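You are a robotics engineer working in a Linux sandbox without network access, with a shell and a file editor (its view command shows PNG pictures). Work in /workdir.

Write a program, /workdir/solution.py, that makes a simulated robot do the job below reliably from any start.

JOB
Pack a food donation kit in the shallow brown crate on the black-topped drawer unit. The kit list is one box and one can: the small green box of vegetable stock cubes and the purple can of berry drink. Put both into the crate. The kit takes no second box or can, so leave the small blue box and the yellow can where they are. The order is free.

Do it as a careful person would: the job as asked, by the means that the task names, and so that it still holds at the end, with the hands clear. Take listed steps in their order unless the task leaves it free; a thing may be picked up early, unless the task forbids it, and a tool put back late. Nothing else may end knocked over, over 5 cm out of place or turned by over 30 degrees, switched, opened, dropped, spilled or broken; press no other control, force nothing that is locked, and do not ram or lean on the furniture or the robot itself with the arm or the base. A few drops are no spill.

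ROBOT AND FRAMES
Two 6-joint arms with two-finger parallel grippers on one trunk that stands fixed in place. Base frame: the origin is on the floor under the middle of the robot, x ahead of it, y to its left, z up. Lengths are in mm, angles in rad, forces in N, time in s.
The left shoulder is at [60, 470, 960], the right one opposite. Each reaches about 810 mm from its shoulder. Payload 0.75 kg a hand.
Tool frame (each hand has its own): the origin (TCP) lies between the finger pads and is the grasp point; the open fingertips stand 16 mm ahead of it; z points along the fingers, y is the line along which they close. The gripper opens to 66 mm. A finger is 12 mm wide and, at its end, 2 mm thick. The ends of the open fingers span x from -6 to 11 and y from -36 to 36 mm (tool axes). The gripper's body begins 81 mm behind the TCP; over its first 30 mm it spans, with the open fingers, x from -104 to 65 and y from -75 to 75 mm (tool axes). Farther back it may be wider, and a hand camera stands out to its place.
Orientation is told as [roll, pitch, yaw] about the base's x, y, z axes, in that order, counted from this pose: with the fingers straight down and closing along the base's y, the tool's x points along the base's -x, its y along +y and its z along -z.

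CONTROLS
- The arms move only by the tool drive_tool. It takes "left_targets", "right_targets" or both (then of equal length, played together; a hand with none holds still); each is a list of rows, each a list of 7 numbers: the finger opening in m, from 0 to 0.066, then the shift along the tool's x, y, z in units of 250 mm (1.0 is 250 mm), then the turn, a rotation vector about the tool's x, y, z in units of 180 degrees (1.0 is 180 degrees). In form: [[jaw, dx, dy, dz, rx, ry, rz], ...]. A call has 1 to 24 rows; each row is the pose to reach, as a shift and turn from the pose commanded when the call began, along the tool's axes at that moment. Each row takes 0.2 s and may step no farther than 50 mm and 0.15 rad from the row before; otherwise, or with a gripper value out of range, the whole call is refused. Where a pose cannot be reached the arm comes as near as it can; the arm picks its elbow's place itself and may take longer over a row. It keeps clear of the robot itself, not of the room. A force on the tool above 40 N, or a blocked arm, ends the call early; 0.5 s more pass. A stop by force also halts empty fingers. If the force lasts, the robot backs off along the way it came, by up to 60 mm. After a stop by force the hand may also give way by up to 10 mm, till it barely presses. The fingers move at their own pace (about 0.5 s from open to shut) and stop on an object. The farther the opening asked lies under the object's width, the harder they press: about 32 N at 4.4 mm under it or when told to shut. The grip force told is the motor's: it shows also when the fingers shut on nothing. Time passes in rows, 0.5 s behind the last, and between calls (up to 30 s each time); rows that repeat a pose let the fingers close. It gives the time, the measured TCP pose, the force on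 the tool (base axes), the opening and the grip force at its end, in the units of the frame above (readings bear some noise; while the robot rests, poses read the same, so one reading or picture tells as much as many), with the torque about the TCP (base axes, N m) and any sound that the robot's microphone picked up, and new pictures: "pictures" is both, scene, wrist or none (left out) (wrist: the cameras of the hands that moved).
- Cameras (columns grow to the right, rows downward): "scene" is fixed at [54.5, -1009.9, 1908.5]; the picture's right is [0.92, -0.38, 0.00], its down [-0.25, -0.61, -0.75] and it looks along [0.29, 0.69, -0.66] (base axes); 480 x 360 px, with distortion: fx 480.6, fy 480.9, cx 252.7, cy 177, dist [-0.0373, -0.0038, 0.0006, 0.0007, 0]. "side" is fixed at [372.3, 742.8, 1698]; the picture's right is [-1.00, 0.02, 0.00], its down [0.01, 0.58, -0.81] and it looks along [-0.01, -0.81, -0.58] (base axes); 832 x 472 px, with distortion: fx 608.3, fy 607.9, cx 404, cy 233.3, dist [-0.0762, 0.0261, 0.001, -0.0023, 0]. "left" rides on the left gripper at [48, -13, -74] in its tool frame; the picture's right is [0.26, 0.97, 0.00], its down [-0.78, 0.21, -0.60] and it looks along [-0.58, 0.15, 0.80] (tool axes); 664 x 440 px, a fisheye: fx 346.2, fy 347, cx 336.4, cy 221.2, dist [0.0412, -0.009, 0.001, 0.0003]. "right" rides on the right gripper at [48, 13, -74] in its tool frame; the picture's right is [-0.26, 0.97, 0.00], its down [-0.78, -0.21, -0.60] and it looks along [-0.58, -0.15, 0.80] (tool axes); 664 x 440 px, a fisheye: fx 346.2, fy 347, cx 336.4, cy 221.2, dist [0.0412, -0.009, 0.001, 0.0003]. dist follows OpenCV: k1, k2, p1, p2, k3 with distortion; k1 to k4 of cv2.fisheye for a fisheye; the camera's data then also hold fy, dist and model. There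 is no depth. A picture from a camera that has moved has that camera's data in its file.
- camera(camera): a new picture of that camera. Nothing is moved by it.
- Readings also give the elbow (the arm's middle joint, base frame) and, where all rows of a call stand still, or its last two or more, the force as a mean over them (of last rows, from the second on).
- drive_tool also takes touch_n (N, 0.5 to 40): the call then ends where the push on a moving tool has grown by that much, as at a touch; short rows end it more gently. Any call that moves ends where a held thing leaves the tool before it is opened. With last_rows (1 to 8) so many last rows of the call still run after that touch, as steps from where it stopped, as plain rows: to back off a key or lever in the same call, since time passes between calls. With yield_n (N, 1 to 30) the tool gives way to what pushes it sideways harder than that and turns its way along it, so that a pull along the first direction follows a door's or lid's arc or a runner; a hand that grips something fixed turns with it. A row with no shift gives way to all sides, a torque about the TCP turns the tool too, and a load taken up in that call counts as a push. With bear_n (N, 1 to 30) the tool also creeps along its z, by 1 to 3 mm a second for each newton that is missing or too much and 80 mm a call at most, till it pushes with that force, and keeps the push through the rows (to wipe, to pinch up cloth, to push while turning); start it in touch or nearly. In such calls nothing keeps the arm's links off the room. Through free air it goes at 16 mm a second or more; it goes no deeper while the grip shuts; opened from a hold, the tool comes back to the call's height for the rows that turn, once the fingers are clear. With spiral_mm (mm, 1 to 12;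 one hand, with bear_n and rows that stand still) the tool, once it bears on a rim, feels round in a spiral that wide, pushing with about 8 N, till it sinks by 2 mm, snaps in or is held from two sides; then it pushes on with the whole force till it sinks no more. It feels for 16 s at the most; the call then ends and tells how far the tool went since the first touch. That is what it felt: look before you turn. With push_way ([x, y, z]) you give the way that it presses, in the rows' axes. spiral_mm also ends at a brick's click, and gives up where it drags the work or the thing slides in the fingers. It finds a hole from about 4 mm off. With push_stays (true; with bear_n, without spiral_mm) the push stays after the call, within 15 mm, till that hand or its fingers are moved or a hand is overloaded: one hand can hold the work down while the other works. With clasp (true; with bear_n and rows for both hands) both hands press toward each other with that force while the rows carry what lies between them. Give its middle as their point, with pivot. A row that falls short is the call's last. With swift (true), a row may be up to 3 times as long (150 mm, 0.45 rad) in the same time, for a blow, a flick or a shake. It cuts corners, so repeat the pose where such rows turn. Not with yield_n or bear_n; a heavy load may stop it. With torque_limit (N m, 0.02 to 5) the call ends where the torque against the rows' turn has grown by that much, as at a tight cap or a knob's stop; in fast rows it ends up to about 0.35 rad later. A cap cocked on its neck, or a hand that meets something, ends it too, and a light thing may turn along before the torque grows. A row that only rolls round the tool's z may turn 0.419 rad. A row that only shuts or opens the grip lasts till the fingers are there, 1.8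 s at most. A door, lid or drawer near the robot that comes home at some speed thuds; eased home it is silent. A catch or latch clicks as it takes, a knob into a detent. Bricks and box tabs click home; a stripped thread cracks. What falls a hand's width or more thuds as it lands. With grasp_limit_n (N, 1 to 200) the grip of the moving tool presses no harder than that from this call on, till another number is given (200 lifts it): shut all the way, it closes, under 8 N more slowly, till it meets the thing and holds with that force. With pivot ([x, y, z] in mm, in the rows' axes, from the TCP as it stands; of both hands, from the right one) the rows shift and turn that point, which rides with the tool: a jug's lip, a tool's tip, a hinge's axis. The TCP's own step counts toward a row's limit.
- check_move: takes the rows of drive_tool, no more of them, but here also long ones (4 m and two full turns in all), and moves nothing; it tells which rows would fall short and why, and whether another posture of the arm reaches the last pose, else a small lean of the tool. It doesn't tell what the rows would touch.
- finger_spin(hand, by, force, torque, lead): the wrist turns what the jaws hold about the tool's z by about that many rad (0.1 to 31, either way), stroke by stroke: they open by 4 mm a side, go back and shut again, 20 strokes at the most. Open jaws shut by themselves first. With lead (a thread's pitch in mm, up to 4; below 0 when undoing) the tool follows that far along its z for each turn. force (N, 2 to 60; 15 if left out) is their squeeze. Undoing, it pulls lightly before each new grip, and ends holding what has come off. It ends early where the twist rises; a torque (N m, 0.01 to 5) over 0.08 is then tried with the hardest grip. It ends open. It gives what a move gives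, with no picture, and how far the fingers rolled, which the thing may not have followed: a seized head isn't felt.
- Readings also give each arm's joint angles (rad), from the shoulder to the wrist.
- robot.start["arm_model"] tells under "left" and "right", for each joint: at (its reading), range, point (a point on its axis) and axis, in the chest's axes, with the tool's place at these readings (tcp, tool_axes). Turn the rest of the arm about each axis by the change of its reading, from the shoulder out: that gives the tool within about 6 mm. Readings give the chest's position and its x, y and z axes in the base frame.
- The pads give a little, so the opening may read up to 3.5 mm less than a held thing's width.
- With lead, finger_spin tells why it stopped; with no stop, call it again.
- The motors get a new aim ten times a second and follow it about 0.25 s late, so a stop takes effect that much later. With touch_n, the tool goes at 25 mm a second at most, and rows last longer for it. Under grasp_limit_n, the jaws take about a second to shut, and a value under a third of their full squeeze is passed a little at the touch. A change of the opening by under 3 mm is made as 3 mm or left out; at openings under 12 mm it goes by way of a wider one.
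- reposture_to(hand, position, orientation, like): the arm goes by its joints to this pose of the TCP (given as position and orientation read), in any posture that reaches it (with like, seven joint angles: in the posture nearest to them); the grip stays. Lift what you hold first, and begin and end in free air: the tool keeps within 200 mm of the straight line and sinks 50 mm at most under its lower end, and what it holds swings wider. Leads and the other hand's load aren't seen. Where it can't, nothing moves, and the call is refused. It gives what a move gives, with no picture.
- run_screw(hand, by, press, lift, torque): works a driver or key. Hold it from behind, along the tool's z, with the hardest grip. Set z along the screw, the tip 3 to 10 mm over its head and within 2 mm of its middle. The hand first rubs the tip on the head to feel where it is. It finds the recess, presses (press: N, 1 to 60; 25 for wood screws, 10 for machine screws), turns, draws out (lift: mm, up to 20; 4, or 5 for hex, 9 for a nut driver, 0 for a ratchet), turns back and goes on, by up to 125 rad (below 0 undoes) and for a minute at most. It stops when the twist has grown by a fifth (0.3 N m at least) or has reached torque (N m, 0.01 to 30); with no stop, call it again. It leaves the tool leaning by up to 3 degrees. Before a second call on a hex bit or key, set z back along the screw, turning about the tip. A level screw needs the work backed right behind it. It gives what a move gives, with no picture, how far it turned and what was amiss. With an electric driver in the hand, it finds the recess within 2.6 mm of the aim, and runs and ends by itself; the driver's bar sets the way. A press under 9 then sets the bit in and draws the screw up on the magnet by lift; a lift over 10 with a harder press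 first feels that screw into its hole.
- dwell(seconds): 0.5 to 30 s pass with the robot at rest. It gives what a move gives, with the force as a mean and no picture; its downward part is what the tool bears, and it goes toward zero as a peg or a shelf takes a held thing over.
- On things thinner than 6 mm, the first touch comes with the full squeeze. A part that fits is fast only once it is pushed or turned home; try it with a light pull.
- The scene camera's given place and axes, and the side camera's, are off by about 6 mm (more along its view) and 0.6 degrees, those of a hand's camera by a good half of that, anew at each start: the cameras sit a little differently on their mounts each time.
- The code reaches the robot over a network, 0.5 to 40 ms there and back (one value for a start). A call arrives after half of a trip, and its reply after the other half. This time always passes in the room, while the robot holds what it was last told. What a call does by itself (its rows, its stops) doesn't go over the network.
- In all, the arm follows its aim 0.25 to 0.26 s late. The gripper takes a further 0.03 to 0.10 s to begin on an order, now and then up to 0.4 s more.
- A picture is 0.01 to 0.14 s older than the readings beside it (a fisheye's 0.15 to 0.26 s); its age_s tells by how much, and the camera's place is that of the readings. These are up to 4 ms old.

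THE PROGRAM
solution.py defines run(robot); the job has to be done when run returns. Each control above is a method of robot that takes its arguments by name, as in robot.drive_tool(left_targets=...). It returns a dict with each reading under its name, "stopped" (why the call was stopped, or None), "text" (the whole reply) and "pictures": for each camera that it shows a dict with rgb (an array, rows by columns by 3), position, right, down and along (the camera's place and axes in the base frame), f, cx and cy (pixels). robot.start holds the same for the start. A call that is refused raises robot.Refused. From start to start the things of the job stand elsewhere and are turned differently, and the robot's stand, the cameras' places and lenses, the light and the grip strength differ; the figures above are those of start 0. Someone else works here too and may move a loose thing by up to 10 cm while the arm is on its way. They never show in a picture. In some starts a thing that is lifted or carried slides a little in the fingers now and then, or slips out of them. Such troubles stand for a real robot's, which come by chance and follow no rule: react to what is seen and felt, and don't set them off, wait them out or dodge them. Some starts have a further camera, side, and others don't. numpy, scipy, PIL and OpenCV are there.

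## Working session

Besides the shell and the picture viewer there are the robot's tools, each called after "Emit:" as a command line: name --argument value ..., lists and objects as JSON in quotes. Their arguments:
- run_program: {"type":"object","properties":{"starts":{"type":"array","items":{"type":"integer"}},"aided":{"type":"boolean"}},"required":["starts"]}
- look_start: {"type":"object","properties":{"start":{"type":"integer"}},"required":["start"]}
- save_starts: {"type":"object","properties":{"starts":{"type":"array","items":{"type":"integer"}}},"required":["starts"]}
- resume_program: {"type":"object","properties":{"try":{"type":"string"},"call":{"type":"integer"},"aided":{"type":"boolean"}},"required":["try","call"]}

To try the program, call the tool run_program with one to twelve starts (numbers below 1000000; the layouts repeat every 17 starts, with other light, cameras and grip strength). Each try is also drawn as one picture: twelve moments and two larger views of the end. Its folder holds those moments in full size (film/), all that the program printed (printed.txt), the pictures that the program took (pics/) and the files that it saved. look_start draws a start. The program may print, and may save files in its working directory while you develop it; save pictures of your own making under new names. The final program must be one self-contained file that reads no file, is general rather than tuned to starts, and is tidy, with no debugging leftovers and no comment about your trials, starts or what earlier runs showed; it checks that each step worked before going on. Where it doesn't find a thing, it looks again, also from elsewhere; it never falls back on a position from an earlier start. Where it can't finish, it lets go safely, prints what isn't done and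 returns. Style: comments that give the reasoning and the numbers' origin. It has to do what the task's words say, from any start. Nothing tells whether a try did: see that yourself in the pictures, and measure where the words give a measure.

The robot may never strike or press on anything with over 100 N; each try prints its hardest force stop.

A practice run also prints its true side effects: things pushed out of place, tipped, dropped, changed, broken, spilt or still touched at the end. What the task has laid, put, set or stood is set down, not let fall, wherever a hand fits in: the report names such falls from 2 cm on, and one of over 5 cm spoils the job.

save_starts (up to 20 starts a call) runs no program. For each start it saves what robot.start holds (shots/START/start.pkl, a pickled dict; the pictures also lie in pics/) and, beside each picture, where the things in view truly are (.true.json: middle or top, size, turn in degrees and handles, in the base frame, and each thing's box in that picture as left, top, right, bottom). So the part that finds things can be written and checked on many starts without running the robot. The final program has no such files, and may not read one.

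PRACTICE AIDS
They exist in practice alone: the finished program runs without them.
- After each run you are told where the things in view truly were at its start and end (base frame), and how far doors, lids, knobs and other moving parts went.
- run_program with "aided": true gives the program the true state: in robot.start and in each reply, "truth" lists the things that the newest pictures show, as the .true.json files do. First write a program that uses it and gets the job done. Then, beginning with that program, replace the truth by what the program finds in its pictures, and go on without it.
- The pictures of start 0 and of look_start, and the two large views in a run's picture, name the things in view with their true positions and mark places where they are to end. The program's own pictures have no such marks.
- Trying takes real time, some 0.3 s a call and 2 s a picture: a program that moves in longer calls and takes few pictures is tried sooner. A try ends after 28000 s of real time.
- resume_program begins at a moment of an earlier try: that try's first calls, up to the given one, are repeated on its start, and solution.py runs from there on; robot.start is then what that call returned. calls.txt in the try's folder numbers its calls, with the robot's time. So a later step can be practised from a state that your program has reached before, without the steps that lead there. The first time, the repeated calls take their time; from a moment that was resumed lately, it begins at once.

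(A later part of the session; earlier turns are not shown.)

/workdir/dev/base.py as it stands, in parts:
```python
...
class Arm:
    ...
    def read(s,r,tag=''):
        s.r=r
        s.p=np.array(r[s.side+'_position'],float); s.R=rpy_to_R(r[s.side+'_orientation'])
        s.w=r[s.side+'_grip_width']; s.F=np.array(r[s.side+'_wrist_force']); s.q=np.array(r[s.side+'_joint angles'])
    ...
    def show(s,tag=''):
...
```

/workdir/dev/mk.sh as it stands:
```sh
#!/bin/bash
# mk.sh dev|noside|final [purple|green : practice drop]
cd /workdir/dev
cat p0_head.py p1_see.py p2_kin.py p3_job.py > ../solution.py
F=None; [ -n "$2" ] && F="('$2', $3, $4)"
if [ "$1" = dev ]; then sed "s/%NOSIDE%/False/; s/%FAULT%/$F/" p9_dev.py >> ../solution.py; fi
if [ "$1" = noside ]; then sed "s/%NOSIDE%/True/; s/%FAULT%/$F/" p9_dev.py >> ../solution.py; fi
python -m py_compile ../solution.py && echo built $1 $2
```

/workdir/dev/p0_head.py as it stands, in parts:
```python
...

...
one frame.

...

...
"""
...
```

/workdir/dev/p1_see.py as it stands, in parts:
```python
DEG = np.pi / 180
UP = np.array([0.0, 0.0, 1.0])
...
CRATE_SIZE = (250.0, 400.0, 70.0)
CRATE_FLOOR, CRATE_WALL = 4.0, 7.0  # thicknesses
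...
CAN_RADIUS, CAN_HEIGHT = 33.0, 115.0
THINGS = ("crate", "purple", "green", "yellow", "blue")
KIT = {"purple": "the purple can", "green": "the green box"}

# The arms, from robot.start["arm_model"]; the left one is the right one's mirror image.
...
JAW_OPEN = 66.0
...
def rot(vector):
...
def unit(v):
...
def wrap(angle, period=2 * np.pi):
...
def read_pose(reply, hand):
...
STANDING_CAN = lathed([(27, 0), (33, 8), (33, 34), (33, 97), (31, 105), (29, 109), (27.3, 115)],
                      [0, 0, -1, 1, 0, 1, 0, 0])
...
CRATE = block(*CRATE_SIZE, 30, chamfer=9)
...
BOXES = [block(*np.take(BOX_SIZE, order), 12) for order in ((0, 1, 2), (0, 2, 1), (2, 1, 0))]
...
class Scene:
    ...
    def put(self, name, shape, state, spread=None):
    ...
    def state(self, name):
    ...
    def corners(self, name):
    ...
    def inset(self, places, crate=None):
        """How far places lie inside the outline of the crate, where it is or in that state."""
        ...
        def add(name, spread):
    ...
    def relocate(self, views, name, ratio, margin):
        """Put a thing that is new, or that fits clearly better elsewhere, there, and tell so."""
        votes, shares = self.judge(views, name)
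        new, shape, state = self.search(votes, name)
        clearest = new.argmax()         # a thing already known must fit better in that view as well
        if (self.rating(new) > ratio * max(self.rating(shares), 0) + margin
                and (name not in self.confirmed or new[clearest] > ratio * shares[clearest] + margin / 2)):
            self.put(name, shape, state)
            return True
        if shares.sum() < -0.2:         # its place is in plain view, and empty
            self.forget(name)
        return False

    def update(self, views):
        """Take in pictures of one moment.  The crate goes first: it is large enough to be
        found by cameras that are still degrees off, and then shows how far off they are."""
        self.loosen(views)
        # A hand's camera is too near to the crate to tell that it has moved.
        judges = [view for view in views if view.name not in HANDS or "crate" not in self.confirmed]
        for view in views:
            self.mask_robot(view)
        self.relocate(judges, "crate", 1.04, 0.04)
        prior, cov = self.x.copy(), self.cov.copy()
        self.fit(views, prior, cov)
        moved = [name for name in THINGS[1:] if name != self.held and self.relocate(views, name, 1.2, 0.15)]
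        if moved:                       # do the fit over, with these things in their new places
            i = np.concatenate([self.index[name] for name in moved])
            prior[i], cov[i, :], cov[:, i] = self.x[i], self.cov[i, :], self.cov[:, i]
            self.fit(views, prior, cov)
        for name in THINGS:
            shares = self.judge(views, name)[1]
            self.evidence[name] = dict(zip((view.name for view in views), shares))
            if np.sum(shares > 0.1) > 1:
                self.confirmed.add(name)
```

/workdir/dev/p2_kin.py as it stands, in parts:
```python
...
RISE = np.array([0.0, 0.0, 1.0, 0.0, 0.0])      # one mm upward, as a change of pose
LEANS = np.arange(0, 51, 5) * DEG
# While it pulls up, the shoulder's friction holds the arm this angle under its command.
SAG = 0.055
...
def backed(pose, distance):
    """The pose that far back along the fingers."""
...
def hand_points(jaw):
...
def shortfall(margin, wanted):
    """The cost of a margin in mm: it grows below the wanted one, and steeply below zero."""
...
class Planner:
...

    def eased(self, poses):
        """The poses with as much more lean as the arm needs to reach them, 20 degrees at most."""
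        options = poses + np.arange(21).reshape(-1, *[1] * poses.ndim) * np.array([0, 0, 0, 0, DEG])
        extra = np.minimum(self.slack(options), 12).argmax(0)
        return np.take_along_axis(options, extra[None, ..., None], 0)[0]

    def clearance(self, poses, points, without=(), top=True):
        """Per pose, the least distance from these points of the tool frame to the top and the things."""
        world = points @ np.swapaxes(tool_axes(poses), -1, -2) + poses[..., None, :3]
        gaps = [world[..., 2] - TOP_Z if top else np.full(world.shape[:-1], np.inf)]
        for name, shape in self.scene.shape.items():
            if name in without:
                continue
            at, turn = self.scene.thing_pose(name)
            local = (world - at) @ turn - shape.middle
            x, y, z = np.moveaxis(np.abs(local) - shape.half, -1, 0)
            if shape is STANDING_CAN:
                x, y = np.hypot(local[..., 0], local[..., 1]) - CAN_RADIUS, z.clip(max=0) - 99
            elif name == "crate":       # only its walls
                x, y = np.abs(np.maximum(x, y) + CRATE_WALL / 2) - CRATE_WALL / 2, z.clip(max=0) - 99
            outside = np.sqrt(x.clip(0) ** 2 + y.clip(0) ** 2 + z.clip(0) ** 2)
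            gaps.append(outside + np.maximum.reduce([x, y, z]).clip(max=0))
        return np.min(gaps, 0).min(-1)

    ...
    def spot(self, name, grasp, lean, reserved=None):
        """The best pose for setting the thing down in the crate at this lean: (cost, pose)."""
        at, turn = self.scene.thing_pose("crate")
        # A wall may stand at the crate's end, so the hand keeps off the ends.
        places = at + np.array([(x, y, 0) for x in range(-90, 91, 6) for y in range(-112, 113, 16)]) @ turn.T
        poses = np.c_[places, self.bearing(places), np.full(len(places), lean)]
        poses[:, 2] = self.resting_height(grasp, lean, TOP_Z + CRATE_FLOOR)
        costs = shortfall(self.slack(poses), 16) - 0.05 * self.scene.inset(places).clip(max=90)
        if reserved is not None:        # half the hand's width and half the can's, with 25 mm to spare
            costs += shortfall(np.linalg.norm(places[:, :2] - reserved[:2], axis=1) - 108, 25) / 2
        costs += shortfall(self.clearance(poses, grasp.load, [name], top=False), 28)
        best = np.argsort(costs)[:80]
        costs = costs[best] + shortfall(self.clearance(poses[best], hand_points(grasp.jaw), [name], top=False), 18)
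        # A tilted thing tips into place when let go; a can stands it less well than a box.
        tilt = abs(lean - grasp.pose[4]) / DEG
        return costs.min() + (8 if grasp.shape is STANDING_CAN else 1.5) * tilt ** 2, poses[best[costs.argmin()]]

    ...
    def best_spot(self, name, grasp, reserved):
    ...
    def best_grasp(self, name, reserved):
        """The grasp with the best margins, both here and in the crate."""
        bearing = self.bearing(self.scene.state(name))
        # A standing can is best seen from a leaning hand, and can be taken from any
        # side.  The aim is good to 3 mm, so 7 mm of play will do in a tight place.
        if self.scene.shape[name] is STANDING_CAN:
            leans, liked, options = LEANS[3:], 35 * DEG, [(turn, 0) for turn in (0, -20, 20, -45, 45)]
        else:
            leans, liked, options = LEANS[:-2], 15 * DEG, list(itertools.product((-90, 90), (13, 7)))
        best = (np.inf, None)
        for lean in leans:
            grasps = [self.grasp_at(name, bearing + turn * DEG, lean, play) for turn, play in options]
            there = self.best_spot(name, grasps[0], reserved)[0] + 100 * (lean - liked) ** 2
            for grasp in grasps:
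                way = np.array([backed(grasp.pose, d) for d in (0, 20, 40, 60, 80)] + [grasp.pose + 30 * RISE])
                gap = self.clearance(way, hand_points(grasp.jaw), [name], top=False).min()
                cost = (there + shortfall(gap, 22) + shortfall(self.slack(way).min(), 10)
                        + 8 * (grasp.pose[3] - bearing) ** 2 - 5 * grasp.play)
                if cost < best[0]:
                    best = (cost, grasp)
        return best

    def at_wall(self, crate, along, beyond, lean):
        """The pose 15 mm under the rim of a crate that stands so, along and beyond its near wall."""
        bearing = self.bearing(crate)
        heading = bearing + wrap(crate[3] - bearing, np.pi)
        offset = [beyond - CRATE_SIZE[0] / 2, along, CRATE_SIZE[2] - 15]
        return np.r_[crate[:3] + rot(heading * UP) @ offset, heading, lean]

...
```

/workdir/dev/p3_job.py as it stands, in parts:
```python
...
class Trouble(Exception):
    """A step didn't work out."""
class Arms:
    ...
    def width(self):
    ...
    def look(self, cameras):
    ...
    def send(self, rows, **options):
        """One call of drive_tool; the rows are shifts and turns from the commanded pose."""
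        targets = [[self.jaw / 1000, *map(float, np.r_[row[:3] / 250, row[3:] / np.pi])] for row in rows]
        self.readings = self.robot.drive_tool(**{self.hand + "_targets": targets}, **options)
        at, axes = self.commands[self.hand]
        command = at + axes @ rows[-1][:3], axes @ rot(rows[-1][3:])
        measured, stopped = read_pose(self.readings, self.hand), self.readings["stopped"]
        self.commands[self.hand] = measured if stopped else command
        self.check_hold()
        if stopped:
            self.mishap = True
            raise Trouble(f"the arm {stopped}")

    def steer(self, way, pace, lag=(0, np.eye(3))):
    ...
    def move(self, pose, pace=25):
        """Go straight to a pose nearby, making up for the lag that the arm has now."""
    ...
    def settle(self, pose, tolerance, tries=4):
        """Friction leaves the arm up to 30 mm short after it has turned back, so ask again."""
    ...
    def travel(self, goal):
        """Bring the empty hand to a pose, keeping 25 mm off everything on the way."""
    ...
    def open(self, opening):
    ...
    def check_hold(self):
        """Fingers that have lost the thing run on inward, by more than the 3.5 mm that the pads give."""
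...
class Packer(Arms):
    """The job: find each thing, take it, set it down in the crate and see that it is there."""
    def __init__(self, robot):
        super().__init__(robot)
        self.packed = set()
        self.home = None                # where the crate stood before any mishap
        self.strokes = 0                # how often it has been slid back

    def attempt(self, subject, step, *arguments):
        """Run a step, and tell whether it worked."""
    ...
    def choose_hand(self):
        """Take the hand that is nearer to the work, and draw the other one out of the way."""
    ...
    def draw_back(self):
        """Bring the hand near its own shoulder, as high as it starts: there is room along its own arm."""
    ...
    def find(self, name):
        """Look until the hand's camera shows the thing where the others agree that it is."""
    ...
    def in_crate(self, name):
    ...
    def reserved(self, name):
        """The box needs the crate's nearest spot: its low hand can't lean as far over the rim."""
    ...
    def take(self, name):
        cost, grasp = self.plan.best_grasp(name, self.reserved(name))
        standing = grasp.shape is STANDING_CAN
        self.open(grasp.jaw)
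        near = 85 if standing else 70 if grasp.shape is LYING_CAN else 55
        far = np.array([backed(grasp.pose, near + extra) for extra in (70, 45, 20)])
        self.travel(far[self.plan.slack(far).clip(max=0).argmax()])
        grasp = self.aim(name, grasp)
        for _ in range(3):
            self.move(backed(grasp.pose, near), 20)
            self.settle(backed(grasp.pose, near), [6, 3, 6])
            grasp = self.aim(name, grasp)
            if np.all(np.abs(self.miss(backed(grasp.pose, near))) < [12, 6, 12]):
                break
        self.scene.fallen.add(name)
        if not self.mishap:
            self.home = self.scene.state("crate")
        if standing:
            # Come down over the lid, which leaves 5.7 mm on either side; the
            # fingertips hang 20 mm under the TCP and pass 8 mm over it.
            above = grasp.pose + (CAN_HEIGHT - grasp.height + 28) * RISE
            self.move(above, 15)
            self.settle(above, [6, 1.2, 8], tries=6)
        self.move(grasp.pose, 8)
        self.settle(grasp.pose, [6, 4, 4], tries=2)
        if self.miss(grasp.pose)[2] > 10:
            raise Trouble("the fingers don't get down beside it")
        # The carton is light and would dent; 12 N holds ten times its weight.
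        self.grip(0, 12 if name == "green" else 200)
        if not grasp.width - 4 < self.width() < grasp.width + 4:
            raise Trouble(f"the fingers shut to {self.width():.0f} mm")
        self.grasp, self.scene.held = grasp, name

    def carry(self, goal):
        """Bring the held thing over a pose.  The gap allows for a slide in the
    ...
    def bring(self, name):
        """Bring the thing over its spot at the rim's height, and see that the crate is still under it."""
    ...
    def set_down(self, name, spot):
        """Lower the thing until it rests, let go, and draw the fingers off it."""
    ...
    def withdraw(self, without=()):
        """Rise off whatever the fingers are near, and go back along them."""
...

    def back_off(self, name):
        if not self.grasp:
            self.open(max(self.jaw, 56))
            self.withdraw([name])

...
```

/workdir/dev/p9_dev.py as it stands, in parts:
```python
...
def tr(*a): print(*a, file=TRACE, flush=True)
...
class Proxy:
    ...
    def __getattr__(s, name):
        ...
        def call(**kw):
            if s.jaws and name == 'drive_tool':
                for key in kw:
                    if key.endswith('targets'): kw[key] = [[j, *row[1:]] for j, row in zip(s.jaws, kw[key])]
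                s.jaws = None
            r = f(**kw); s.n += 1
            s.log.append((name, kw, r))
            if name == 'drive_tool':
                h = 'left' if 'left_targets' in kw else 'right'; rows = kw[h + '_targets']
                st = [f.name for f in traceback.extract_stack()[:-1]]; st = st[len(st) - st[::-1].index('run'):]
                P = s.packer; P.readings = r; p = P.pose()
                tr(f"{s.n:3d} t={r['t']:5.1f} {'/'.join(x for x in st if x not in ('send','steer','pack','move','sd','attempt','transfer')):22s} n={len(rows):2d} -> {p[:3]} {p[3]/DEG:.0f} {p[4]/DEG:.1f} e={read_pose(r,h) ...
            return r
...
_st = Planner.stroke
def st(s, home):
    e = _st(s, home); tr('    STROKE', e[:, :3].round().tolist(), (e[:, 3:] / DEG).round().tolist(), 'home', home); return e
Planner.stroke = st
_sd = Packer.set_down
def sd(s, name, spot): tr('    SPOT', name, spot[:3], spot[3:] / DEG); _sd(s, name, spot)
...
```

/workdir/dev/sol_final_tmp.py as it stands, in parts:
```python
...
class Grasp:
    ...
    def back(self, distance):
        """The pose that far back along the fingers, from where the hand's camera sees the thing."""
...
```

```bash
cd /workdir/dev && python - <<'E'
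import re
def sub(f,a,b):
    s=open(f).read(); assert s.count(a)==1,(f,a,s.count(a)); open(f,'w').write(s.replace(a,b))

sub('p1_see.py','''THINGS = ("crate", "purple", "green", "yellow", "blue")
KIT = {"purple": "the purple can", "green": "the green box"}
''','''NAMES = {"crate": "the crate", "purple": "the purple can", "green": "the green box",
         "yellow": "the yellow can", "blue": "the blue box"}
THINGS, KIT = tuple(NAMES), ("purple", "green")
''')
sub('p1_see.py','''        moved = [name for name in THINGS[1:] if name != self.held and self.relocate(views, name, 1.2, 0.15)]
''','''        # The mirror image of a hidden thing rates up to 0.25, and mustn't pass for the thing.
        moved = [name for name in THINGS[1:] if name != self.held
                 and self.relocate(views, name, 1.2, 0.3 if name in self.confirmed else 0.15)]
''')
sub('p1_see.py','''shares[clearest] + margin / 2)):''','''shares[clearest] + margin / 3)):''')

s=open('p2_kin.py').read()
a=s.index('    def eased'); b=s.index('    def clearance')
s=s[:a]+'''    def eased(self, poses):
        """The poses with as much more lean as the arm needs to reach them.  Where that
        isn't enough, as for a hand that heads sideways, they are drawn in or lowered."""
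        lean, inward, down = EASINGS.T.reshape(3, -1, *[1] * poses.ndim)
        outward = unit((poses - np.r_[self.shoulder, 0, 0]) * [1, 1, 0, 0, 0])
        options = poses + lean * [0, 0, 0, 0, DEG] - inward * outward - down * RISE
        slack = self.slack(options)
        worth = slack.clip(max=12) + 3 * slack.clip(max=0) - (0.5 * lean + 1.5 * inward + 2 * down)[..., 0]
        return np.take_along_axis(options, worth.argmax(0)[None, ..., None], 0)[0]

'''+s[b:]
a=s.index('    def at_wall')
s=s[:a]+'''    def at_wall(self, crate, quarter, along, beyond, lean):
        """The pose 15 mm under the rim of a crate that stands so, along and beyond a wall.
        The hand heads into the crate, that many quarter turns from the crate's x."""
        bearing = self.bearing(crate)
        heading = bearing + wrap(crate[3] + quarter * np.pi / 2 - bearing)
        offset = [beyond - CRATE_SIZE[quarter % 2] / 2, along, CRATE_SIZE[2] - 15]
        return np.r_[crate[:3] + rot(heading * UP) @ offset, heading, lean]

    def stroke(self, home):
        """The two poses between which the open fingers slide the crate home by one
        of its near walls: from inside to draw it in, from outside to push it away."""
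        crate = self.scene.state("crate")
        shift, outward = np.array([home[:2] - crate[:2], crate[:2] - self.shoulder[:2]]) @ rot(crate[3] * UP)[:2, :2]
        axis = np.abs(shift).argmax()
        quarter, push = axis + 2 * (outward[axis] < 0), shift[axis] * np.sign(outward[axis])
        # A push off the middle turns the crate as well, by the lever over the square
        # of its floor's radius of gyration (136 mm) for each mm that it slides.
        lever = -136 ** 2 * wrap(home[3] - crate[3], np.pi) / np.copysign(max(abs(push), 15), push)
        span = CRATE_SIZE[1 - axis] / 2 - 70
        best = (np.inf, None)
        for along, lean in itertools.product(np.linspace(-span, span, 13), LEANS[1:]):
            # Inside, the rim meets a finger's near edge, 14 mm from the TCP and tapered
            # by 10 degrees; outside, the wall meets its tip, 12 mm beyond the TCP.
            touch = CRATE_WALL + 14 * np.cos(lean) + (15 + 14 * np.sin(lean)) * np.tan(lean + 10 * DEG)
            touch, run_up = (touch, 20) if push < 0 else (-12, -20)
            ends = np.array([self.at_wall(crate, quarter, along, touch + run_up, lean),
                             self.at_wall(home, quarter, along, touch, lean)])
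            gap = self.clearance(ends, hand_points(JAW_OPEN), ["crate"]).min()
            slack = self.slack(ends).min()
            cost = (shortfall(slack, 12) + shortfall(gap, 20) + 100 * (lean - 20 * DEG) ** 2
                    + ((along - np.clip(lever, -span, span)) / 10) ** 2)
            if cost < best[0] and min(gap, slack) > -5:
                best = (cost, ends)
        return best[1]
'''
open('p2_kin.py','w').write(s)
sub('p2_kin.py','''# While it pulls up''','''# Ways to bring a pose within reach: degrees of more lean, mm drawn in and mm lowered.
EASINGS = np.array(list(itertools.product(range(21), (0, 15, 30), (0, 12, 24))), float)
# While it pulls up''')
sub('p2_kin.py','''        # A wall may stand at the crate's end, so the hand keeps off the ends.
        places = at + np.array([(x, y, 0) for x in range(-90, 91, 6) for y''','''        # The fridge stands behind the crate and a wall may stand at its end, so the hand keeps off both.
        places = at + np.array([(x, y, 0) for x in range(-90, 49, 6) for y''')
sub('p2_kin.py','''        """The grasp with the best margins, both here and in the crate."""''','''        """The grasp with the best margins, both here and, for a thing of the kit, in the crate."""''')
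sub('p2_kin.py','''            there = self.best_spot(name, grasps[0], reserved)[0] + 100 * (lean - liked) ** 2
''','''            there = self.best_spot(name, grasps[0], reserved)[0] if name in KIT else 0
''')
sub('p2_kin.py','''                        + 8 * (grasp.pose[3] - bearing) ** 2 - 5 * grasp.play)''','''                        + 100 * (lean - liked) ** 2 + 8 * (grasp.pose[3] - bearing) ** 2 - 5 * grasp.play)''')

f='p3_job.py'
sub(f,'''        self.readings = self.robot.drive_tool(**{self.hand + "_targets": targets}, **options)
        at, axes = self.commands[self.hand]
        command = at + axes @ rows[-1][:3], axes @ rot(rows[-1][3:])
        measured, stopped = read_pose(self.readings, self.hand), self.readings["stopped"]
        self.commands[self.hand] = measured if stopped else command
        self.check_hold()
        if stopped:
            self.mishap = True
            raise Trouble(f"the arm {stopped}")
''','''        hand, (at, axes) = self.hand, self.commands[self.hand]
        reply = self.readings = self.robot.drive_tool(**{hand + "_targets": targets}, **options)
        short = any("out of reach" in key for key in reply)
        self.commands[hand] = (read_pose(reply, hand) if reply["stopped"] or short
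                               else (at + axes @ rows[-1][:3], axes @ rot(rows[-1][3:])))
        self.check_hold()
        if reply["stopped"]:
            self.upset(f"the arm {reply['stopped']}")
        if short:                       # the command is left unknown, so set it to the reading
            self.readings = self.robot.reposture_to(hand=hand, position=reply[hand + "_position"],
                                                    orientation=reply[hand + "_orientation"],
                                                    like=reply[hand + "_joint angles"])
            raise Trouble("the arm doesn't reach that far")

    def upset(self, reason):
        """Give up the step after a fall or a bump, which may have nudged the light crate."""
        self.mishap = True
        if "crate" in self.scene.shape:
            self.scene.put("crate", CRATE, self.scene.state("crate"), [20, 20, 1, 6 * DEG])
        raise Trouble(reason)
''')
sub(f,'''            self.mishap = True
            raise Trouble("it slipped out of the fingers")''','''            self.upset("it slipped out of the fingers")''')
sub(f,'''        self.home = None                # where the crate stood before any mishap
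        self.strokes = 0                # how often it has been slid back
''','''        self.homes = {}                 # where the things stood before any mishap
        self.strokes = 0                # how often the crate has been slid back
''')
sub(f,'''        cost, grasp = self.plan.best_grasp(name, self.reserved(name))''','''        grasp = self.plan.best_grasp(name, self.reserved(name))[1]''')
sub(f,'''            self.home = self.scene.state("crate")
''','''            self.homes.update({other: self.scene.state(other) for other in self.scene.confirmed})
''')
sub(f,'''12 if name == "green" else 200''','''12 if grasp.shape in BOXES else 200''')
s=open(f).read()
a=s.index('    def back_off')
s=s[:a]+'''    def put_down(self, name, pose):
        self.carry(pose)
        self.set_down(name, pose)

    def back_off(self, name):
        if not self.grasp:
            if not self.jaw:            # shut on nothing, or on the wrong part
                self.open(min(self.width() + 20, JAW_OPEN))
            self.withdraw([name])
            self.open(JAW_OPEN)

    def offset(self, name):
        """The change of state that would bring the thing home; a can's turn doesn't show."""
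        change = self.homes[name] - self.scene.state(name)
        return np.r_[change[:2], 0, 0 if self.scene.shape[name] is STANDING_CAN else wrap(change[3], np.pi)]

    def astray(self, name):
        """Whether a mishap has left the thing off its place by two thirds of what counts as moved."""
        if not self.mishap or name not in self.homes or name not in self.scene.shape:
            return False
        return np.linalg.norm(self.offset(name)[:2]) > 33 or abs(self.offset(name)[3]) > 20 * DEG

    def slide_crate(self):
        """A can that falls on the rim shoves the light crate aside; slide it back."""
        self.strokes += 1
        stroke = self.plan.stroke(self.homes["crate"])
        if stroke is None:
            raise Trouble("the hand can't get at the crate to slide it back")
        start, end = stroke
        self.open(JAW_OPEN)
        self.travel(start)
        self.move(start, 10)
        self.settle(start, [8, 10, 5])
        for pose in np.linspace(start, end, 5)[1:]:     # in parts, as the arm's lag changes on the way
            self.move(pose, 8)
        self.move(backed(end, 30), 10)
        self.scene.put("crate", CRATE, self.homes["crate"])
        self.look(self.fixed)
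        self.withdraw()

    def transfer(self, name):
        """Go on with a thing of the kit from wherever it is now."""
        if not self.grasp:
            if "crate" not in self.scene.confirmed:
                self.find("crate")
            self.find(name)
            if self.in_crate(name):
                self.packed.add(name)
                return
            # The crate goes back at once, unless the fallen thing lies in its way.
            if (self.astray("crate") and self.strokes < 2
                    and self.scene.inset(self.scene.corners(name), self.homes["crate"]).max() < -15):
                self.slide_crate()
                return
            self.take(name)
        self.set_down(name, self.bring(name))

    def restore(self, name):
        """Go on bringing a thing that a falling one has shoved back to its place."""
        if not self.grasp:
            self.find(name)
            if not self.astray(name):
                return
            if name == "crate":
                self.slide_crate()
                return
            self.take(name)
        pose, home = self.grasp.pose, self.homes[name]
        turn = 0 if self.grasp.shape is STANDING_CAN else wrap(home[3] - pose[3], np.pi)
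        self.put_down(name, np.r_[home[:2], pose[2], pose[3] + turn, pose[4]])

    def undone(self):
        return [name for name in THINGS if (name not in self.packed if name in KIT else self.astray(name))]

    def pursue(self, name):
        """Try until the thing is where it belongs; failing that, leave it where it was taken."""
        step, tries = (self.transfer, 12) if name in KIT else (self.restore, 3)
        for _ in range(tries):
            if not self.attempt(NAMES[name], step, name):
                self.attempt(NAMES[name], self.back_off, name)
            if name not in self.undone() and not self.grasp:
                return
        if self.grasp:
            self.attempt(NAMES[name], self.put_down, name, self.grasp.pose)

    def review(self):
        """Take the hand clear and look at the whole top."""
        self.draw_back()
        self.look(self.fixed)
        self.packed = {name for name in self.packed if self.in_crate(name)}


def run(robot):
    packer = Packer(robot)
    for _ in range(3):
        packer.choose_hand()
        for name in packer.undone():
            packer.pursue(name)
        packer.attempt("the arm", packer.review)
        if not packer.undone():
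            print("Done: the purple can and the green box are in the crate.")
            return
    for name in packer.undone():
        print(f"Not done: {NAMES[name]} is not", "in the crate." if name in KIT else "back in its place.")
'''
open(f,'w').write(s)
sub(f,'''    def offset(self, name):
        """The change of state that would bring the thing home; a can's turn doesn't show."""
        change = self.homes[name] - self.scene.state(name)
        return np.r_[change[:2], 0, 0 if self.scene.shape[name] is STANDING_CAN else wrap(change[3], np.pi)]

''','')
sub(f,'''        return np.linalg.norm(self.offset(name)[:2]) > 33 or abs(self.offset(name)[3]) > 20 * DEG
''','''        change = self.scene.state(name) - self.homes[name]
        turn = 0 if self.scene.shape[name] is STANDING_CAN else wrap(change[3], np.pi)
        return np.linalg.norm(change[:2]) > 33 or abs(turn) > 20 * DEG
''')
sub('p9_dev.py','''    e = _st(s, home); tr('    STROKE', e[:, :3]''','''    e = _st(s, home)
    if e is None: tr('    STROKE none'); return e
    tr('    STROKE', e[:, :3]''')
sub('p9_dev.py',"'pack',","'pursue',")
sub('p9_dev.py',"if 'sound' in l or 'short' in l","if 'heard' in l or 'short' in l")
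E
./mk.sh noside purple 50 100; cat pl2.py
```

```text
built noside purple
from t1 import *
ims=[]
for s in eval(sys.argv[1]):
    d,T=load(s); N=named(T,d); S=Scene(); h='left' if s%17==7 else 'right'
    for n in THINGS: S.put(n,SHAPES[n][0],[*N[n]['centre'][:2],905,np.radians(N[n].get('yaw',0))])
    P=Planner(S,h); im=np.full((640,640,3),255,np.uint8)
    px=lambda p:np.c_[(150-np.atleast_2d(p)[:,1])*.9,(830-np.atleast_2d(p)[:,0])*.9].astype(np.int32)
    for n in THINGS:
        a,t=S.thing_pose(n); cv2.polylines(im,[cv2.convexHull(px(S.shape[n].corners@t.T+a))],True,{'c':(0,80,160),'p':(200,0,160),'g':(0,160,0),'y':(0,200,220),'b':(220,80,0)}[n[0]],2)
    cv2.circle(im,tuple(px(P.shoulder)[0]),8,0,-1); cv2.putText(im,str(s),(5,20),0,.7,0)
    res=P.spot('green',P.grasp_at('green',0,25*DEG),25*DEG)[1]
    for n in ('purple','green'):
        c,g=P.best_grasp(n,res); c2,p=P.best_spot(n,g,res); res=None; hp=hand_points(g.jaw)
        for q in (g.pose,p):
            W=hp@tool_axes(q).T+q[:3]
            for w,x in zip(W,px(W)):
                if w[2]<1040: cv2.circle(im,tuple(x),1,(0,0,255) if w[2]<985 else (120,120,120),-1)
        if n=='green':
          for turn in (-90,90):
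            print(s,turn,[ (int(l),[int(P.clearance(P.grasp_at(n,P.bearing(S.state(n))+turn*DEG,l*DEG).pose,hp,[m for m in THINGS if m!=o],False)) for o in ('crate','purple','yellow','blue')],int(P.slack(P.grasp_at(n,P.bearing(S.state(n))+turn*DEG,l*DEG).back(130)))) for l in (0,15,25,35)])
        S.put(n,SHAPES[n][0],[*p[:2],912,p[3]])
    ims.append(im)
cv2.imwrite('c.png',grid(ims,3))
```

```bash
cd /workdir/dev && python - <<'E'
def sub(f,a,b):
    s=open(f).read(); assert s.count(a)==1,(f,a,s.count(a)); open(f,'w').write(s.replace(a,b))
sub('p3_job.py','''        if self.grasp:
            self.attempt(NAMES[name], self.put_down, name, self.grasp.pose)

''','''        for _ in range(3):
            if self.grasp:
                self.attempt(NAMES[name], self.put_down, name, self.grasp.pose)
        self.grasp = self.scene.held = None     # if still held, it rests on whatever stopped it
        self.attempt(NAMES[name], self.back_off, name)

''')
E
./mk.sh noside purple 45 80
```

```text
built noside purple
```

Emit:
run_program --starts '[0,3,7]'

```text
start 0: the program ran to its end; ended at 100 s after 84 calls; force stops 0; side effects: none; picture: runs/015_start0/film.png
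truly, at the start (base frame, mm): stock cube box middle [369.0, -260.0, 930.0], turned -84.0 degrees; onion tray middle [629.0, -98.0, 940.0], turned 54.0 degrees; drink can middle [295.0, -186.0, 962.0], turned -146.0 degrees; stock cube box middle [500.0, -310.0, 930.0], turned -110.0 degrees; drink can middle [475.0, -423.0, 962.0], turned -143.0 degrees
truly, at the end (base frame, mm): stock cube box middle [515.0, -59.0, 934.0], turned -138.0 degrees; onion tray middle [630.0, -97.0, 940.0], turned 54.0 degrees; drink can middle [662.0, -82.0, 942.0], turned 139.0 degrees; stock cube box middle [500.0, -310.0, 930.0], turned -110.0 degrees; drink can middle [475.0, -423.0, 962.0], turned -143.0 degrees
truly, parts that move: top kitchen drawer slides from 0 (shut) to 400 (open) mm: 0 at the start, 0 to 0 on the way, 0 at the end; second kitchen drawer slides from 0 (shut) to 400 (open) mm: 0 at the start, 0 to 0 on the way, 0 at the end; third kitchen drawer slides from 0 (shut) to 400 (open) mm: 0 at the start, 0 to 0 on the way, 0 at the end
the purple can: it has been moved
the purple can: it slipped out of the fingers
Done: the purple can and the green box are in the crate.

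start 3: the program ran to its end; ended at 97 s after 83 calls; force stops 0; side effects: none; picture: runs/015_start3/film.png
truly, at the start (base frame, mm): stock cube box middle [354.0, -54.0, 930.0], turned -76.0 degrees; onion tray middle [631.0, -8.0, 940.0], turned 40.0 degrees; drink can middle [264.0, -156.0, 962.0], turned -6.0 degrees; stock cube box middle [579.0, -234.0, 930.0], turned -165.0 degrees; drink can middle [555.0, -379.0, 962.0], turned -166.0 degrees
truly, at the end (base frame, mm): stock cube box middle [607.0, -55.0, 934.0], turned -144.0 degrees; onion tray middle [631.0, -8.0, 940.0], turned 40.0 degrees; drink can middle [737.0, -91.0, 942.0], turned -63.0 degrees; stock cube box middle [579.0, -234.0, 930.0], turned -165.0 degrees; drink can middle [555.0, -379.0, 962.0], turned -166.0 degrees
truly, parts that move: top kitchen drawer slides from 0 (shut) to 400 (open) mm: 0 at the start, 0 to 0 on the way, 0 at the end; second kitchen drawer slides from 0 (shut) to 400 (open) mm: 0 at the start, 0 to 0 on the way, 0 at the end; third kitchen drawer slides from 0 (shut) to 400 (open) mm: 0 at the start, 0 to 0 on the way, 0 at the end
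the purple can: it has been moved
the purple can: it slipped out of the fingers
Done: the purple can and the green box are in the crate.

start 7: the program ran to its end; ended at 74 s after 70 calls; force stops 0; side effects: none; picture: runs/015_start7/film.png
truly, at the start (base frame, mm): stock cube box middle [388.0, 183.0, 930.0], turned -30.0 degrees; onion tray middle [446.0, 406.0, 940.0], turned -94.0 degrees; drink can middle [398.0, 44.0, 962.0], turned 117.0 degrees; stock cube box middle [621.0, 139.0, 930.0], turned 57.0 degrees; drink can middle [494.0, 45.0, 962.0], turned 101.0 degrees; sticky note middle [445.0, 586.0, 1385.0], turned 0.0 degrees
truly, at the end (base frame, mm): stock cube box middle [359.0, 446.0, 934.0], turned -4.0 degrees; onion tray middle [448.0, 408.0, 940.0], turned -94.0 degrees; drink can middle [464.0, 408.0, 942.0], turned 129.0 degrees; stock cube box middle [621.0, 139.0, 930.0], turned 57.0 degrees; drink can middle [494.0, 45.0, 962.0], turned 101.0 degrees; sticky note middle [445.0, 586.0, 1385.0], turned 0.0 degrees; fridge door middle [327.0, 835.0, 1065.0], turned to 0.0 degrees (shut 0.0, open 100.0)
truly, parts that move: top kitchen drawer slides from 0 (shut) to 400 (open) mm: 0 at the start, 0 to 0 on the way, 0 at the end; second kitchen drawer slides from 0 (shut) to 400 (open) mm: 0 at the start, 0 to 0 on the way, 0 at the end; fridge door turns from 0 (shut) to 100 (open) degrees: 0 at the start, 0 to 0 on the way, 0 at the end; third kitchen drawer slides from 0 (shut) to 400 (open) mm: 0 at the start, 0 to 0 on the way, 0 at the end
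the purple can: it slipped out of the fingers
Done: the purple can and the green box are in the crate.
```

```bash
cd /workdir/dev && ls ../runs/015_start7; grep -A3 -B2 FAULT ../runs/015_start{0,3,7}/trace.txt | cut -d/ -f4- | cut -c1-190; grep -h -c . ../runs/015_start7/calls.txt
```

```text
calls.txt
film
film.png
log.pkl
pics
printed.txt
solution.py
trace.txt
trace.txt- 36 t= 36.2 take/grip              n= 3 -> [ 367.  -169.9  981.1] 44 34.8 e=[ 0.6 -0.7  4.3] F=[0.2 0.6 6.4] w=64.8 g=32.2  
trace.txt- 37 t= 38.0 bring/carry            n= 6 -> [ 367.4 -170.  1042. ] 44 32.2 e=[  0.1  -0.3 -19. ] F=[  2.2   4.1 -11.7] w=64.8 g=31.8  
trace.txt:    FAULT at row 13 inset 79 [-88. -76. -64. -52. -40. -28. -16.  -4.   8.  20.  32.  44.  57.  69.]
trace.txt- 38 t= 43.2 bring/carry            n=21 -> [ 628.3 -151.1 1093.3] 29 46.6 e=[-0.6  2.6 -3.7] F=[7.  4.8 7.2] w=0.0 g=23.3  ['heard: thud']
trace.txt- 39 t= 45.4 back_off/open/grip     n= 3 -> [ 628.2 -150.7 1093. ] 29 46.6 e=[-0.7  3.  -4. ] F=[4.2 2.1 2.4] w=20.0 g=0.0  
trace.txt- 40 t= 47.3 back_off/open/grip     n= 3 -> [ 628.  -150.5 1093.2] 29 46.6 e=[-0.9  3.2 -3.9] F=[-6.2 -2.2 -3.1] w=65.9 g=0.1  
--
trace.txt- 35 t= 36.4 take/grip              n= 3 -> [ 357.1 -203.1  983.9] 22 50.7 e=[1.2 2.1 7.8] F=[2.3 3.7 7.1] w=64.7 g=33.3  
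trace.txt- 36 t= 37.8 bring/carry            n= 4 -> [ 356.  -203.1 1018.1] 21 48.7 e=[ -1.    0.1 -16.1] F=[  2.9   0.1 -13.6] w=64.7 g=32.9  
trace.txt:    FAULT at row 18 inset 66 [-192. -175. -158. -141. -125. -108.  -91.  -82.  -74.  -65.  -57.  -40.  -23.   -6.   11.   27.   44.   61.   77.]
trace.txt- 37 t= 43.5 bring/carry            n=24 -> [ 668.4 -132.5 1110.8] 29 62.8 e=[-1.1 -0.1  3.8] F=[0.5 0.9 4.4] w=0.0 g=25.8  ['heard: thud']
trace.txt- 38 t= 44.9 back_off/open/grip     n= 3 -> [ 669.2 -132.8 1111.1] 29 63.0 e=[-0.4 -0.4  4.1] F=[2.3 1.2 6.3] w=20.0 g=0.0  
trace.txt- 39 t= 46.2 back_off/open/grip     n= 3 -> [ 669.1 -132.5 1108.1] 29 62.8 e=[-0.5 -0.1  1.1] F=[3.7 1.3 5.4] w=65.8 g=0.0  
--
trace.txt- 20 t= 19.8 take/grip              n= 3 -> [396.5  42.1 981.6] -52 35.2 e=[0.6 0.1 4.2] F=[-2.1  3.3  5.7] w=65.0 g=24.2  
trace.txt- 21 t= 21.4 bring/carry            n= 5 -> [ 397.1   42.  1015.9] -52 32.2 e=[  0.7  -0.2 -25.9] F=[ -1.5   1.3 -10.8] w=65.1 g=24.1  
trace.txt:    FAULT at row 17 inset 47 [-229. -210. -201. -191. -172. -153. -134. -115.  -96.  -77.  -58.  -39.  -20.   -1.   18.   37.   56.   75.   94.  113.  117.   98.]
trace.txt- 22 t= 27.1 bring/carry            n=24 -> [ 374.8  384.1 1062.4] -12 34.1 e=[ 2.2 -1.3 -3.9] F=[10.4 -3.9  4.7] w=0.0 g=17.9  ['heard: thud']
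trace.txt- 23 t= 28.5 back_off/open/grip     n= 3 -> [ 374.6  383.9 1062.4] -12 34.1 e=[ 2.  -1.5 -3.9] F=[ 7.5 -4.5  1.4] w=20.0 g=0.1  
trace.txt- 24 t= 29.2 back_off/withdraw      n= 1 -> [ 374.6  384.4 1062. ] -12 34.1 e=[ 0.   0.5 -0.4] F=[-2.8  1.9 -4. ] w=20.0 g=0.1  
70
```

View /workdir/runs/015_start7/film.png

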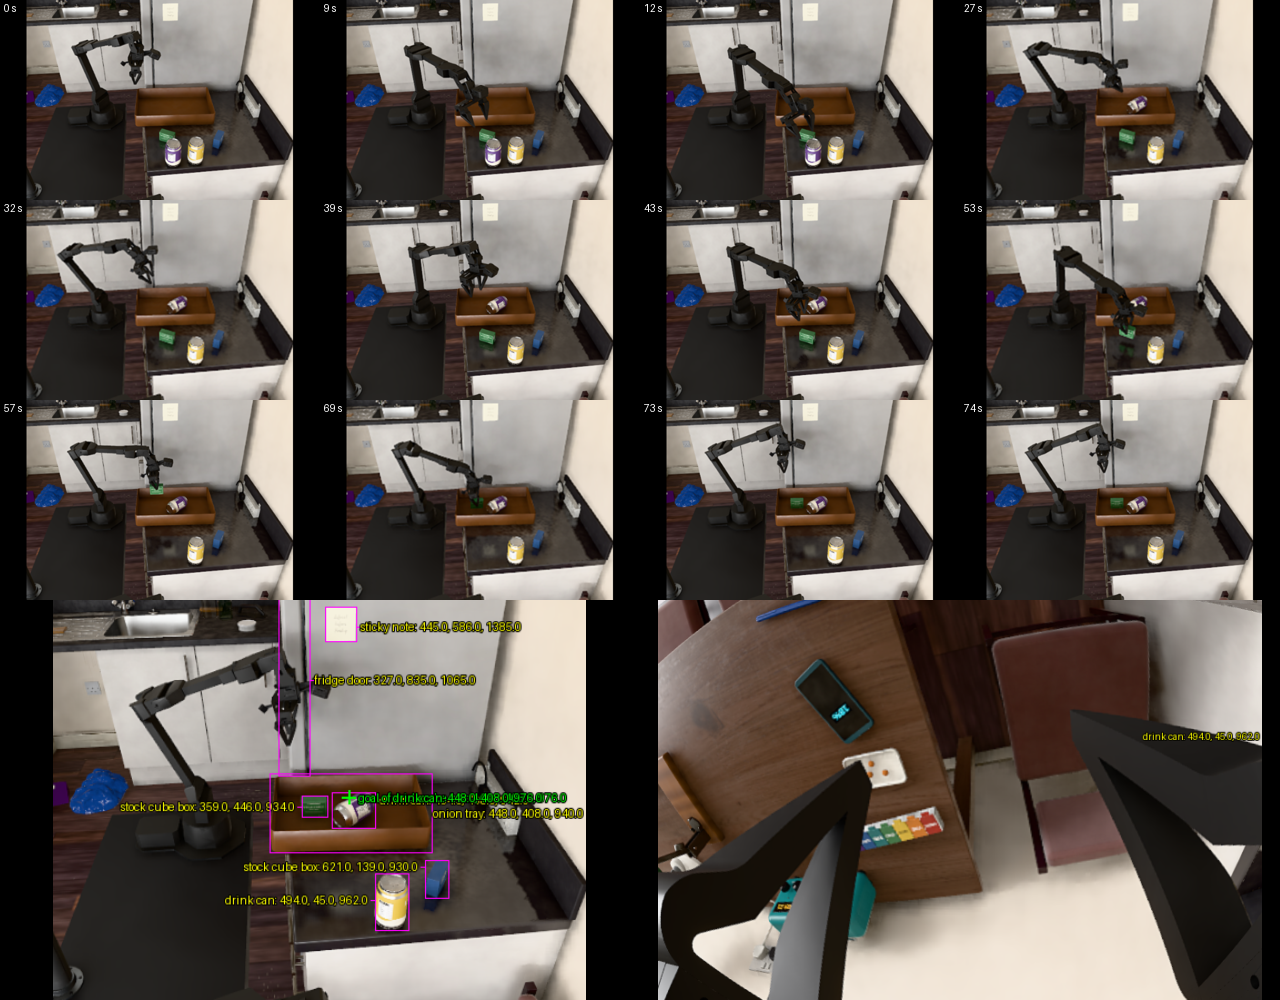

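```bash
cd /workdir/dev && ./mk.sh noside purple -120 10
```

```text
built noside purple
```

Emit:
run_program --starts '[11,8,7,24,9,13]'

```text
start 11: the program ran to its end; ended at 367 s after 342 calls; force stops 0; side effects: stock cubes was to be left alone; picture: runs/016_start11/film.png
truly, at the start (base frame, mm): stock cube box middle [477.0, -126.0, 930.0], turned -63.0 degrees; onion tray middle [646.0, -23.0, 940.0], turned -133.0 degrees; drink can middle [354.0, -194.0, 962.0], turned -79.0 degrees; stock cube box middle [544.0, -192.0, 930.0], turned -118.0 degrees; drink can middle [473.0, -306.0, 962.0], turned -168.0 degrees
truly, at the end (base frame, mm): stock cube box middle [545.0, 28.0, 924.0], turned -135.0 degrees; onion tray middle [663.0, -8.0, 940.0], turned -134.0 degrees; drink can middle [602.0, -21.0, 942.0], turned -51.0 degrees; stock cube box middle [538.0, -188.0, 930.0], turned -121.0 degrees; drink can middle [473.0, -306.0, 962.0], turned -168.0 degrees
truly, parts that move: top kitchen drawer slides from 0 (shut) to 400 (open) mm: 0 at the start, 0 to 0 on the way, 0 at the end; second kitchen drawer slides from 0 (shut) to 400 (open) mm: 0 at the start, 0 to 0 on the way, 0 at the end; third kitchen drawer slides from 0 (shut) to 400 (open) mm: 0 at the start, 0 to 0 on the way, 0 at the end
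the purple can: it slipped out of the fingers
the purple can: it isn't where it was
the purple can: it has been moved
the purple can: it isn't where it was
the purple can: it isn't where it was
the purple can: it isn't where it was
the purple can: it isn't where it was
the purple can: it isn't where it was
the purple can: it isn't where it was
the purple can: it isn't where it was
the purple can: it isn't where it was
the purple can: it isn't where it was
the green box: it has been moved
the green box: it has been moved
the green box: the arm doesn't reach that far
the green box: the fingers don't get down beside it
the purple can: it slipped out of the fingers
Done: the purple can and the green box are in the crate.

start 8: the program ran to its end; ended at 197 s after 157 calls; force stops 0; side effects: stock cubes was to be left alone; picture: runs/016_start8/film.png
truly, at the start (base frame, mm): stock cube box middle [324.0, -134.0, 930.0], turned -46.0 degrees; onion tray middle [700.0, -103.0, 940.0], turned -136.0 degrees; drink can middle [303.0, -221.0, 962.0], turned 98.0 degrees; stock cube box middle [509.0, -250.0, 930.0], turned 117.0 degrees; drink can middle [369.0, -288.0, 962.0], turned 135.0 degrees
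truly, at the end (base frame, mm): stock cube box middle [591.0, -57.0, 934.0], turned 38.0 degrees; onion tray middle [702.0, -102.0, 940.0], turned -137.0 degrees; drink can middle [675.0, -103.0, 942.0], turned -57.0 degrees; stock cube box middle [508.0, -239.0, 930.0], turned 117.0 degrees; drink can middle [369.0, -288.0, 962.0], turned 135.0 degrees
truly, parts that move: top kitchen drawer slides from 0 (shut) to 400 (open) mm: 0 at the start, 0 to 0 on the way, 0 at the end; second kitchen drawer slides from 0 (shut) to 400 (open) mm: 0 at the start, 0 to 0 on the way, 0 at the end; third kitchen drawer slides from 0 (shut) to 400 (open) mm: 0 at the start, 0 to 0 on the way, 0 at the end
the purple can: it slipped out of the fingers
the purple can: the fingers shut to 61 mm
Done: the purple can and the green box are in the crate.

start 7: the program ran to its end; ended at 638 s after 475 calls; force stops 0; side effects: none; picture: runs/016_start7/film.png
truly, at the start (base frame, mm): stock cube box middle [388.0, 183.0, 930.0], turned -30.0 degrees; onion tray middle [446.0, 406.0, 940.0], turned -94.0 degrees; drink can middle [398.0, 44.0, 962.0], turned 117.0 degrees; stock cube box middle [621.0, 139.0, 930.0], turned 57.0 degrees; drink can middle [494.0, 45.0, 962.0], turned 101.0 degrees; sticky note middle [445.0, 586.0, 1385.0], turned 0.0 degrees
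truly, at the end (base frame, mm): stock cube box middle [512.0, 443.0, 934.0], turned -3.0 degrees; onion tray middle [449.0, 424.0, 940.0], turned -94.0 degrees; drink can middle [548.0, 124.0, 938.0], turned -56.0 degrees; stock cube box middle [627.0, 134.0, 930.0], turned 64.0 degrees; drink can middle [494.0, 45.0, 962.0], turned 101.0 degrees; sticky note middle [445.0, 586.0, 1385.0], turned 0.0 degrees
truly, parts that move: top kitchen drawer slides from 0 (shut) to 400 (open) mm: 0 at the start, 0 to 0 on the way, 0 at the end; second kitchen drawer slides from 0 (shut) to 400 (open) mm: 0 at the start, 0 to 0 on the way, 0 at the end; third kitchen drawer slides from 0 (shut) to 400 (open) mm: 0 at the start, 0 to 0 on the way, 0 at the end; fridge door turns from 0 (shut) to 100 (open) degrees: 0 at the start, 0 to 0 on the way, 0 at the end
the purple can: it slipped out of the fingers
the purple can: it isn't where it was
the purple can: it isn't where it was
the purple can: it isn't where it was
the purple can: it isn't where it was
the purple can: it isn't where it was
the purple can: it isn't where it was
the purple can: it isn't where it was
the purple can: it isn't where it was
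the purple can: it isn't where it was
the purple can: it isn't where it was
the purple can: it isn't where it was
the green box: it slipped out of the fingers
the green box: it has been moved
the purple can: it isn't where it was
the purple can: it isn't where it was
the purple can: it isn't where it was
the purple can: it isn't where it was
the purple can: it isn't where it was
the purple can: it isn't where it was
the purple can: it isn't where it was
the purple can: it isn't where it was
the purple can: it isn't where it was
the purple can: it isn't where it was
the purple can: it isn't where it was
the purple can: it isn't where it was
the purple can: it isn't where it was
the purple can: it isn't where it was
the purple can: it isn't where it was
the purple can: it isn't where it was
the purple can: it isn't where it was
the purple can: it isn't where it was
the purple can: it isn't where it was
the purple can: it isn't where it was
the purple can: it isn't where it was
the purple can: it isn't where it was
the purple can: it isn't where it was
the purple can: it isn't where it was
Not done: the purple can is not in the crate.

start 24: the program ran to its end; ended at 140 s after 126 calls; force stops 0; side effects: none; picture: runs/016_start24/film.png
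truly, at the start (base frame, mm): stock cube box middle [388.0, 183.0, 930.0], turned -30.0 degrees; onion tray middle [446.0, 406.0, 940.0], turned -94.0 degrees; drink can middle [398.0, 44.0, 962.0], turned 117.0 degrees; stock cube box middle [621.0, 139.0, 930.0], turned 57.0 degrees; drink can middle [494.0, 45.0, 962.0], turned 101.0 degrees; sticky note middle [445.0, 586.0, 1385.0], turned 0.0 degrees; top kitchen drawer middle [500.0, 287.0, 784.0], slid to 0.0 (shut 0.0, open 400.0)
truly, at the end (base frame, mm): stock cube box middle [538.0, 445.0, 934.0], turned -2.0 degrees; onion tray middle [450.0, 437.0, 940.0], turned -97.0 degrees; drink can middle [394.0, 465.0, 942.0], turned -89.0 degrees; stock cube box middle [621.0, 139.0, 930.0], turned 57.0 degrees; drink can middle [494.0, 45.0, 962.0], turned 100.0 degrees; sticky note middle [445.0, 586.0, 1385.0], turned 0.0 degrees; fridge door middle [327.0, 835.0, 1065.0], turned to 0.0 degrees (shut 0.0, open 100.0)
truly, parts that move: top kitchen drawer slides from 0 (shut) to 400 (open) mm: 0 at the start, 0 to 0 on the way, 0 at the end; second kitchen drawer slides from 0 (shut) to 400 (open) mm: 0 at the start, 0 to 0 on the way, 0 at the end; third kitchen drawer slides from 0 (shut) to 400 (open) mm: 0 at the start, 0 to 0 on the way, 0 at the end; fridge door turns from 0 (shut) to 100 (open) degrees: 0 at the start, 0 to 0 on the way, 0 at the end
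the purple can: it slipped out of the fingers
the purple can: the arm doesn't reach that far
the green box: it slipped out of the fingers
Done: the purple can and the green box are in the crate.

start 9: the program ran to its end; ended at 147 s after 123 calls; force stops 0; side effects: none; picture: runs/016_start9/film.png
truly, at the start (base frame, mm): stock cube box middle [461.0, -273.0, 930.0], turned -45.0 degrees; onion tray middle [606.0, -140.0, 940.0], turned 47.0 degrees; drink can middle [371.0, -230.0, 962.0], turned -2.0 degrees; stock cube box middle [708.0, -385.0, 930.0], turned 58.0 degrees; drink can middle [606.0, -495.0, 962.0], turned 34.0 degrees
truly, at the end (base frame, mm): stock cube box middle [534.0, -104.0, 934.0], turned 38.0 degrees; onion tray middle [609.0, -138.0, 940.0], turned 47.0 degrees; drink can middle [666.0, -174.0, 942.0], turned -64.0 degrees; stock cube box middle [708.0, -385.0, 930.0], turned 58.0 degrees; drink can middle [606.0, -495.0, 962.0], turned 34.0 degrees
truly, parts that move: top kitchen drawer slides from 0 (shut) to 400 (open) mm: 0 at the start, 0 to 0 on the way, 0 at the end; second kitchen drawer slides from 0 (shut) to 400 (open) mm: 0 at the start, 0 to 0 on the way, 0 at the end; third kitchen drawer slides from 0 (shut) to 400 (open) mm: 0 at the start, 0 to 0 on the way, 0 at the end
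the purple can: it slipped out of the fingers
the purple can: it slipped out of the fingers
Done: the purple can and the green box are in the crate.

start 13: the program ran to its end; ended at 125 s after 105 calls; force stops 0; side effects: none; picture: runs/016_start13/film.png
truly, at the start (base frame, mm): stock cube box middle [389.0, -86.0, 930.0], turned 131.0 degrees; onion tray middle [671.0, -117.0, 940.0], turned -129.0 degrees; drink can middle [291.0, -236.0, 962.0], turned 39.0 degrees; stock cube box middle [622.0, -389.0, 930.0], turned 59.0 degrees; drink can middle [450.0, -386.0, 962.0], turned 23.0 degrees
truly, at the end (base frame, mm): stock cube box middle [554.0, -88.0, 934.0], turned -142.0 degrees; onion tray middle [671.0, -117.0, 940.0], turned -129.0 degrees; drink can middle [664.0, -172.0, 966.0], turned 37.0 degrees; stock cube box middle [622.0, -389.0, 930.0], turned 59.0 degrees; drink can middle [450.0, -386.0, 962.0], turned 23.0 degrees
truly, parts that move: top kitchen drawer slides from 0 (shut) to 400 (open) mm: 0 at the start, 0 to 0 on the way, 0 at the end; second kitchen drawer slides from 0 (shut) to 400 (open) mm: 0 at the start, 0 to 0 on the way, 0 at the end; third kitchen drawer slides from 0 (shut) to 400 (open) mm: 0 at the start, 0 to 0 on the way, 0 at the end
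the purple can: it slipped out of the fingers
Done: the purple can and the green box are in the crate.
```

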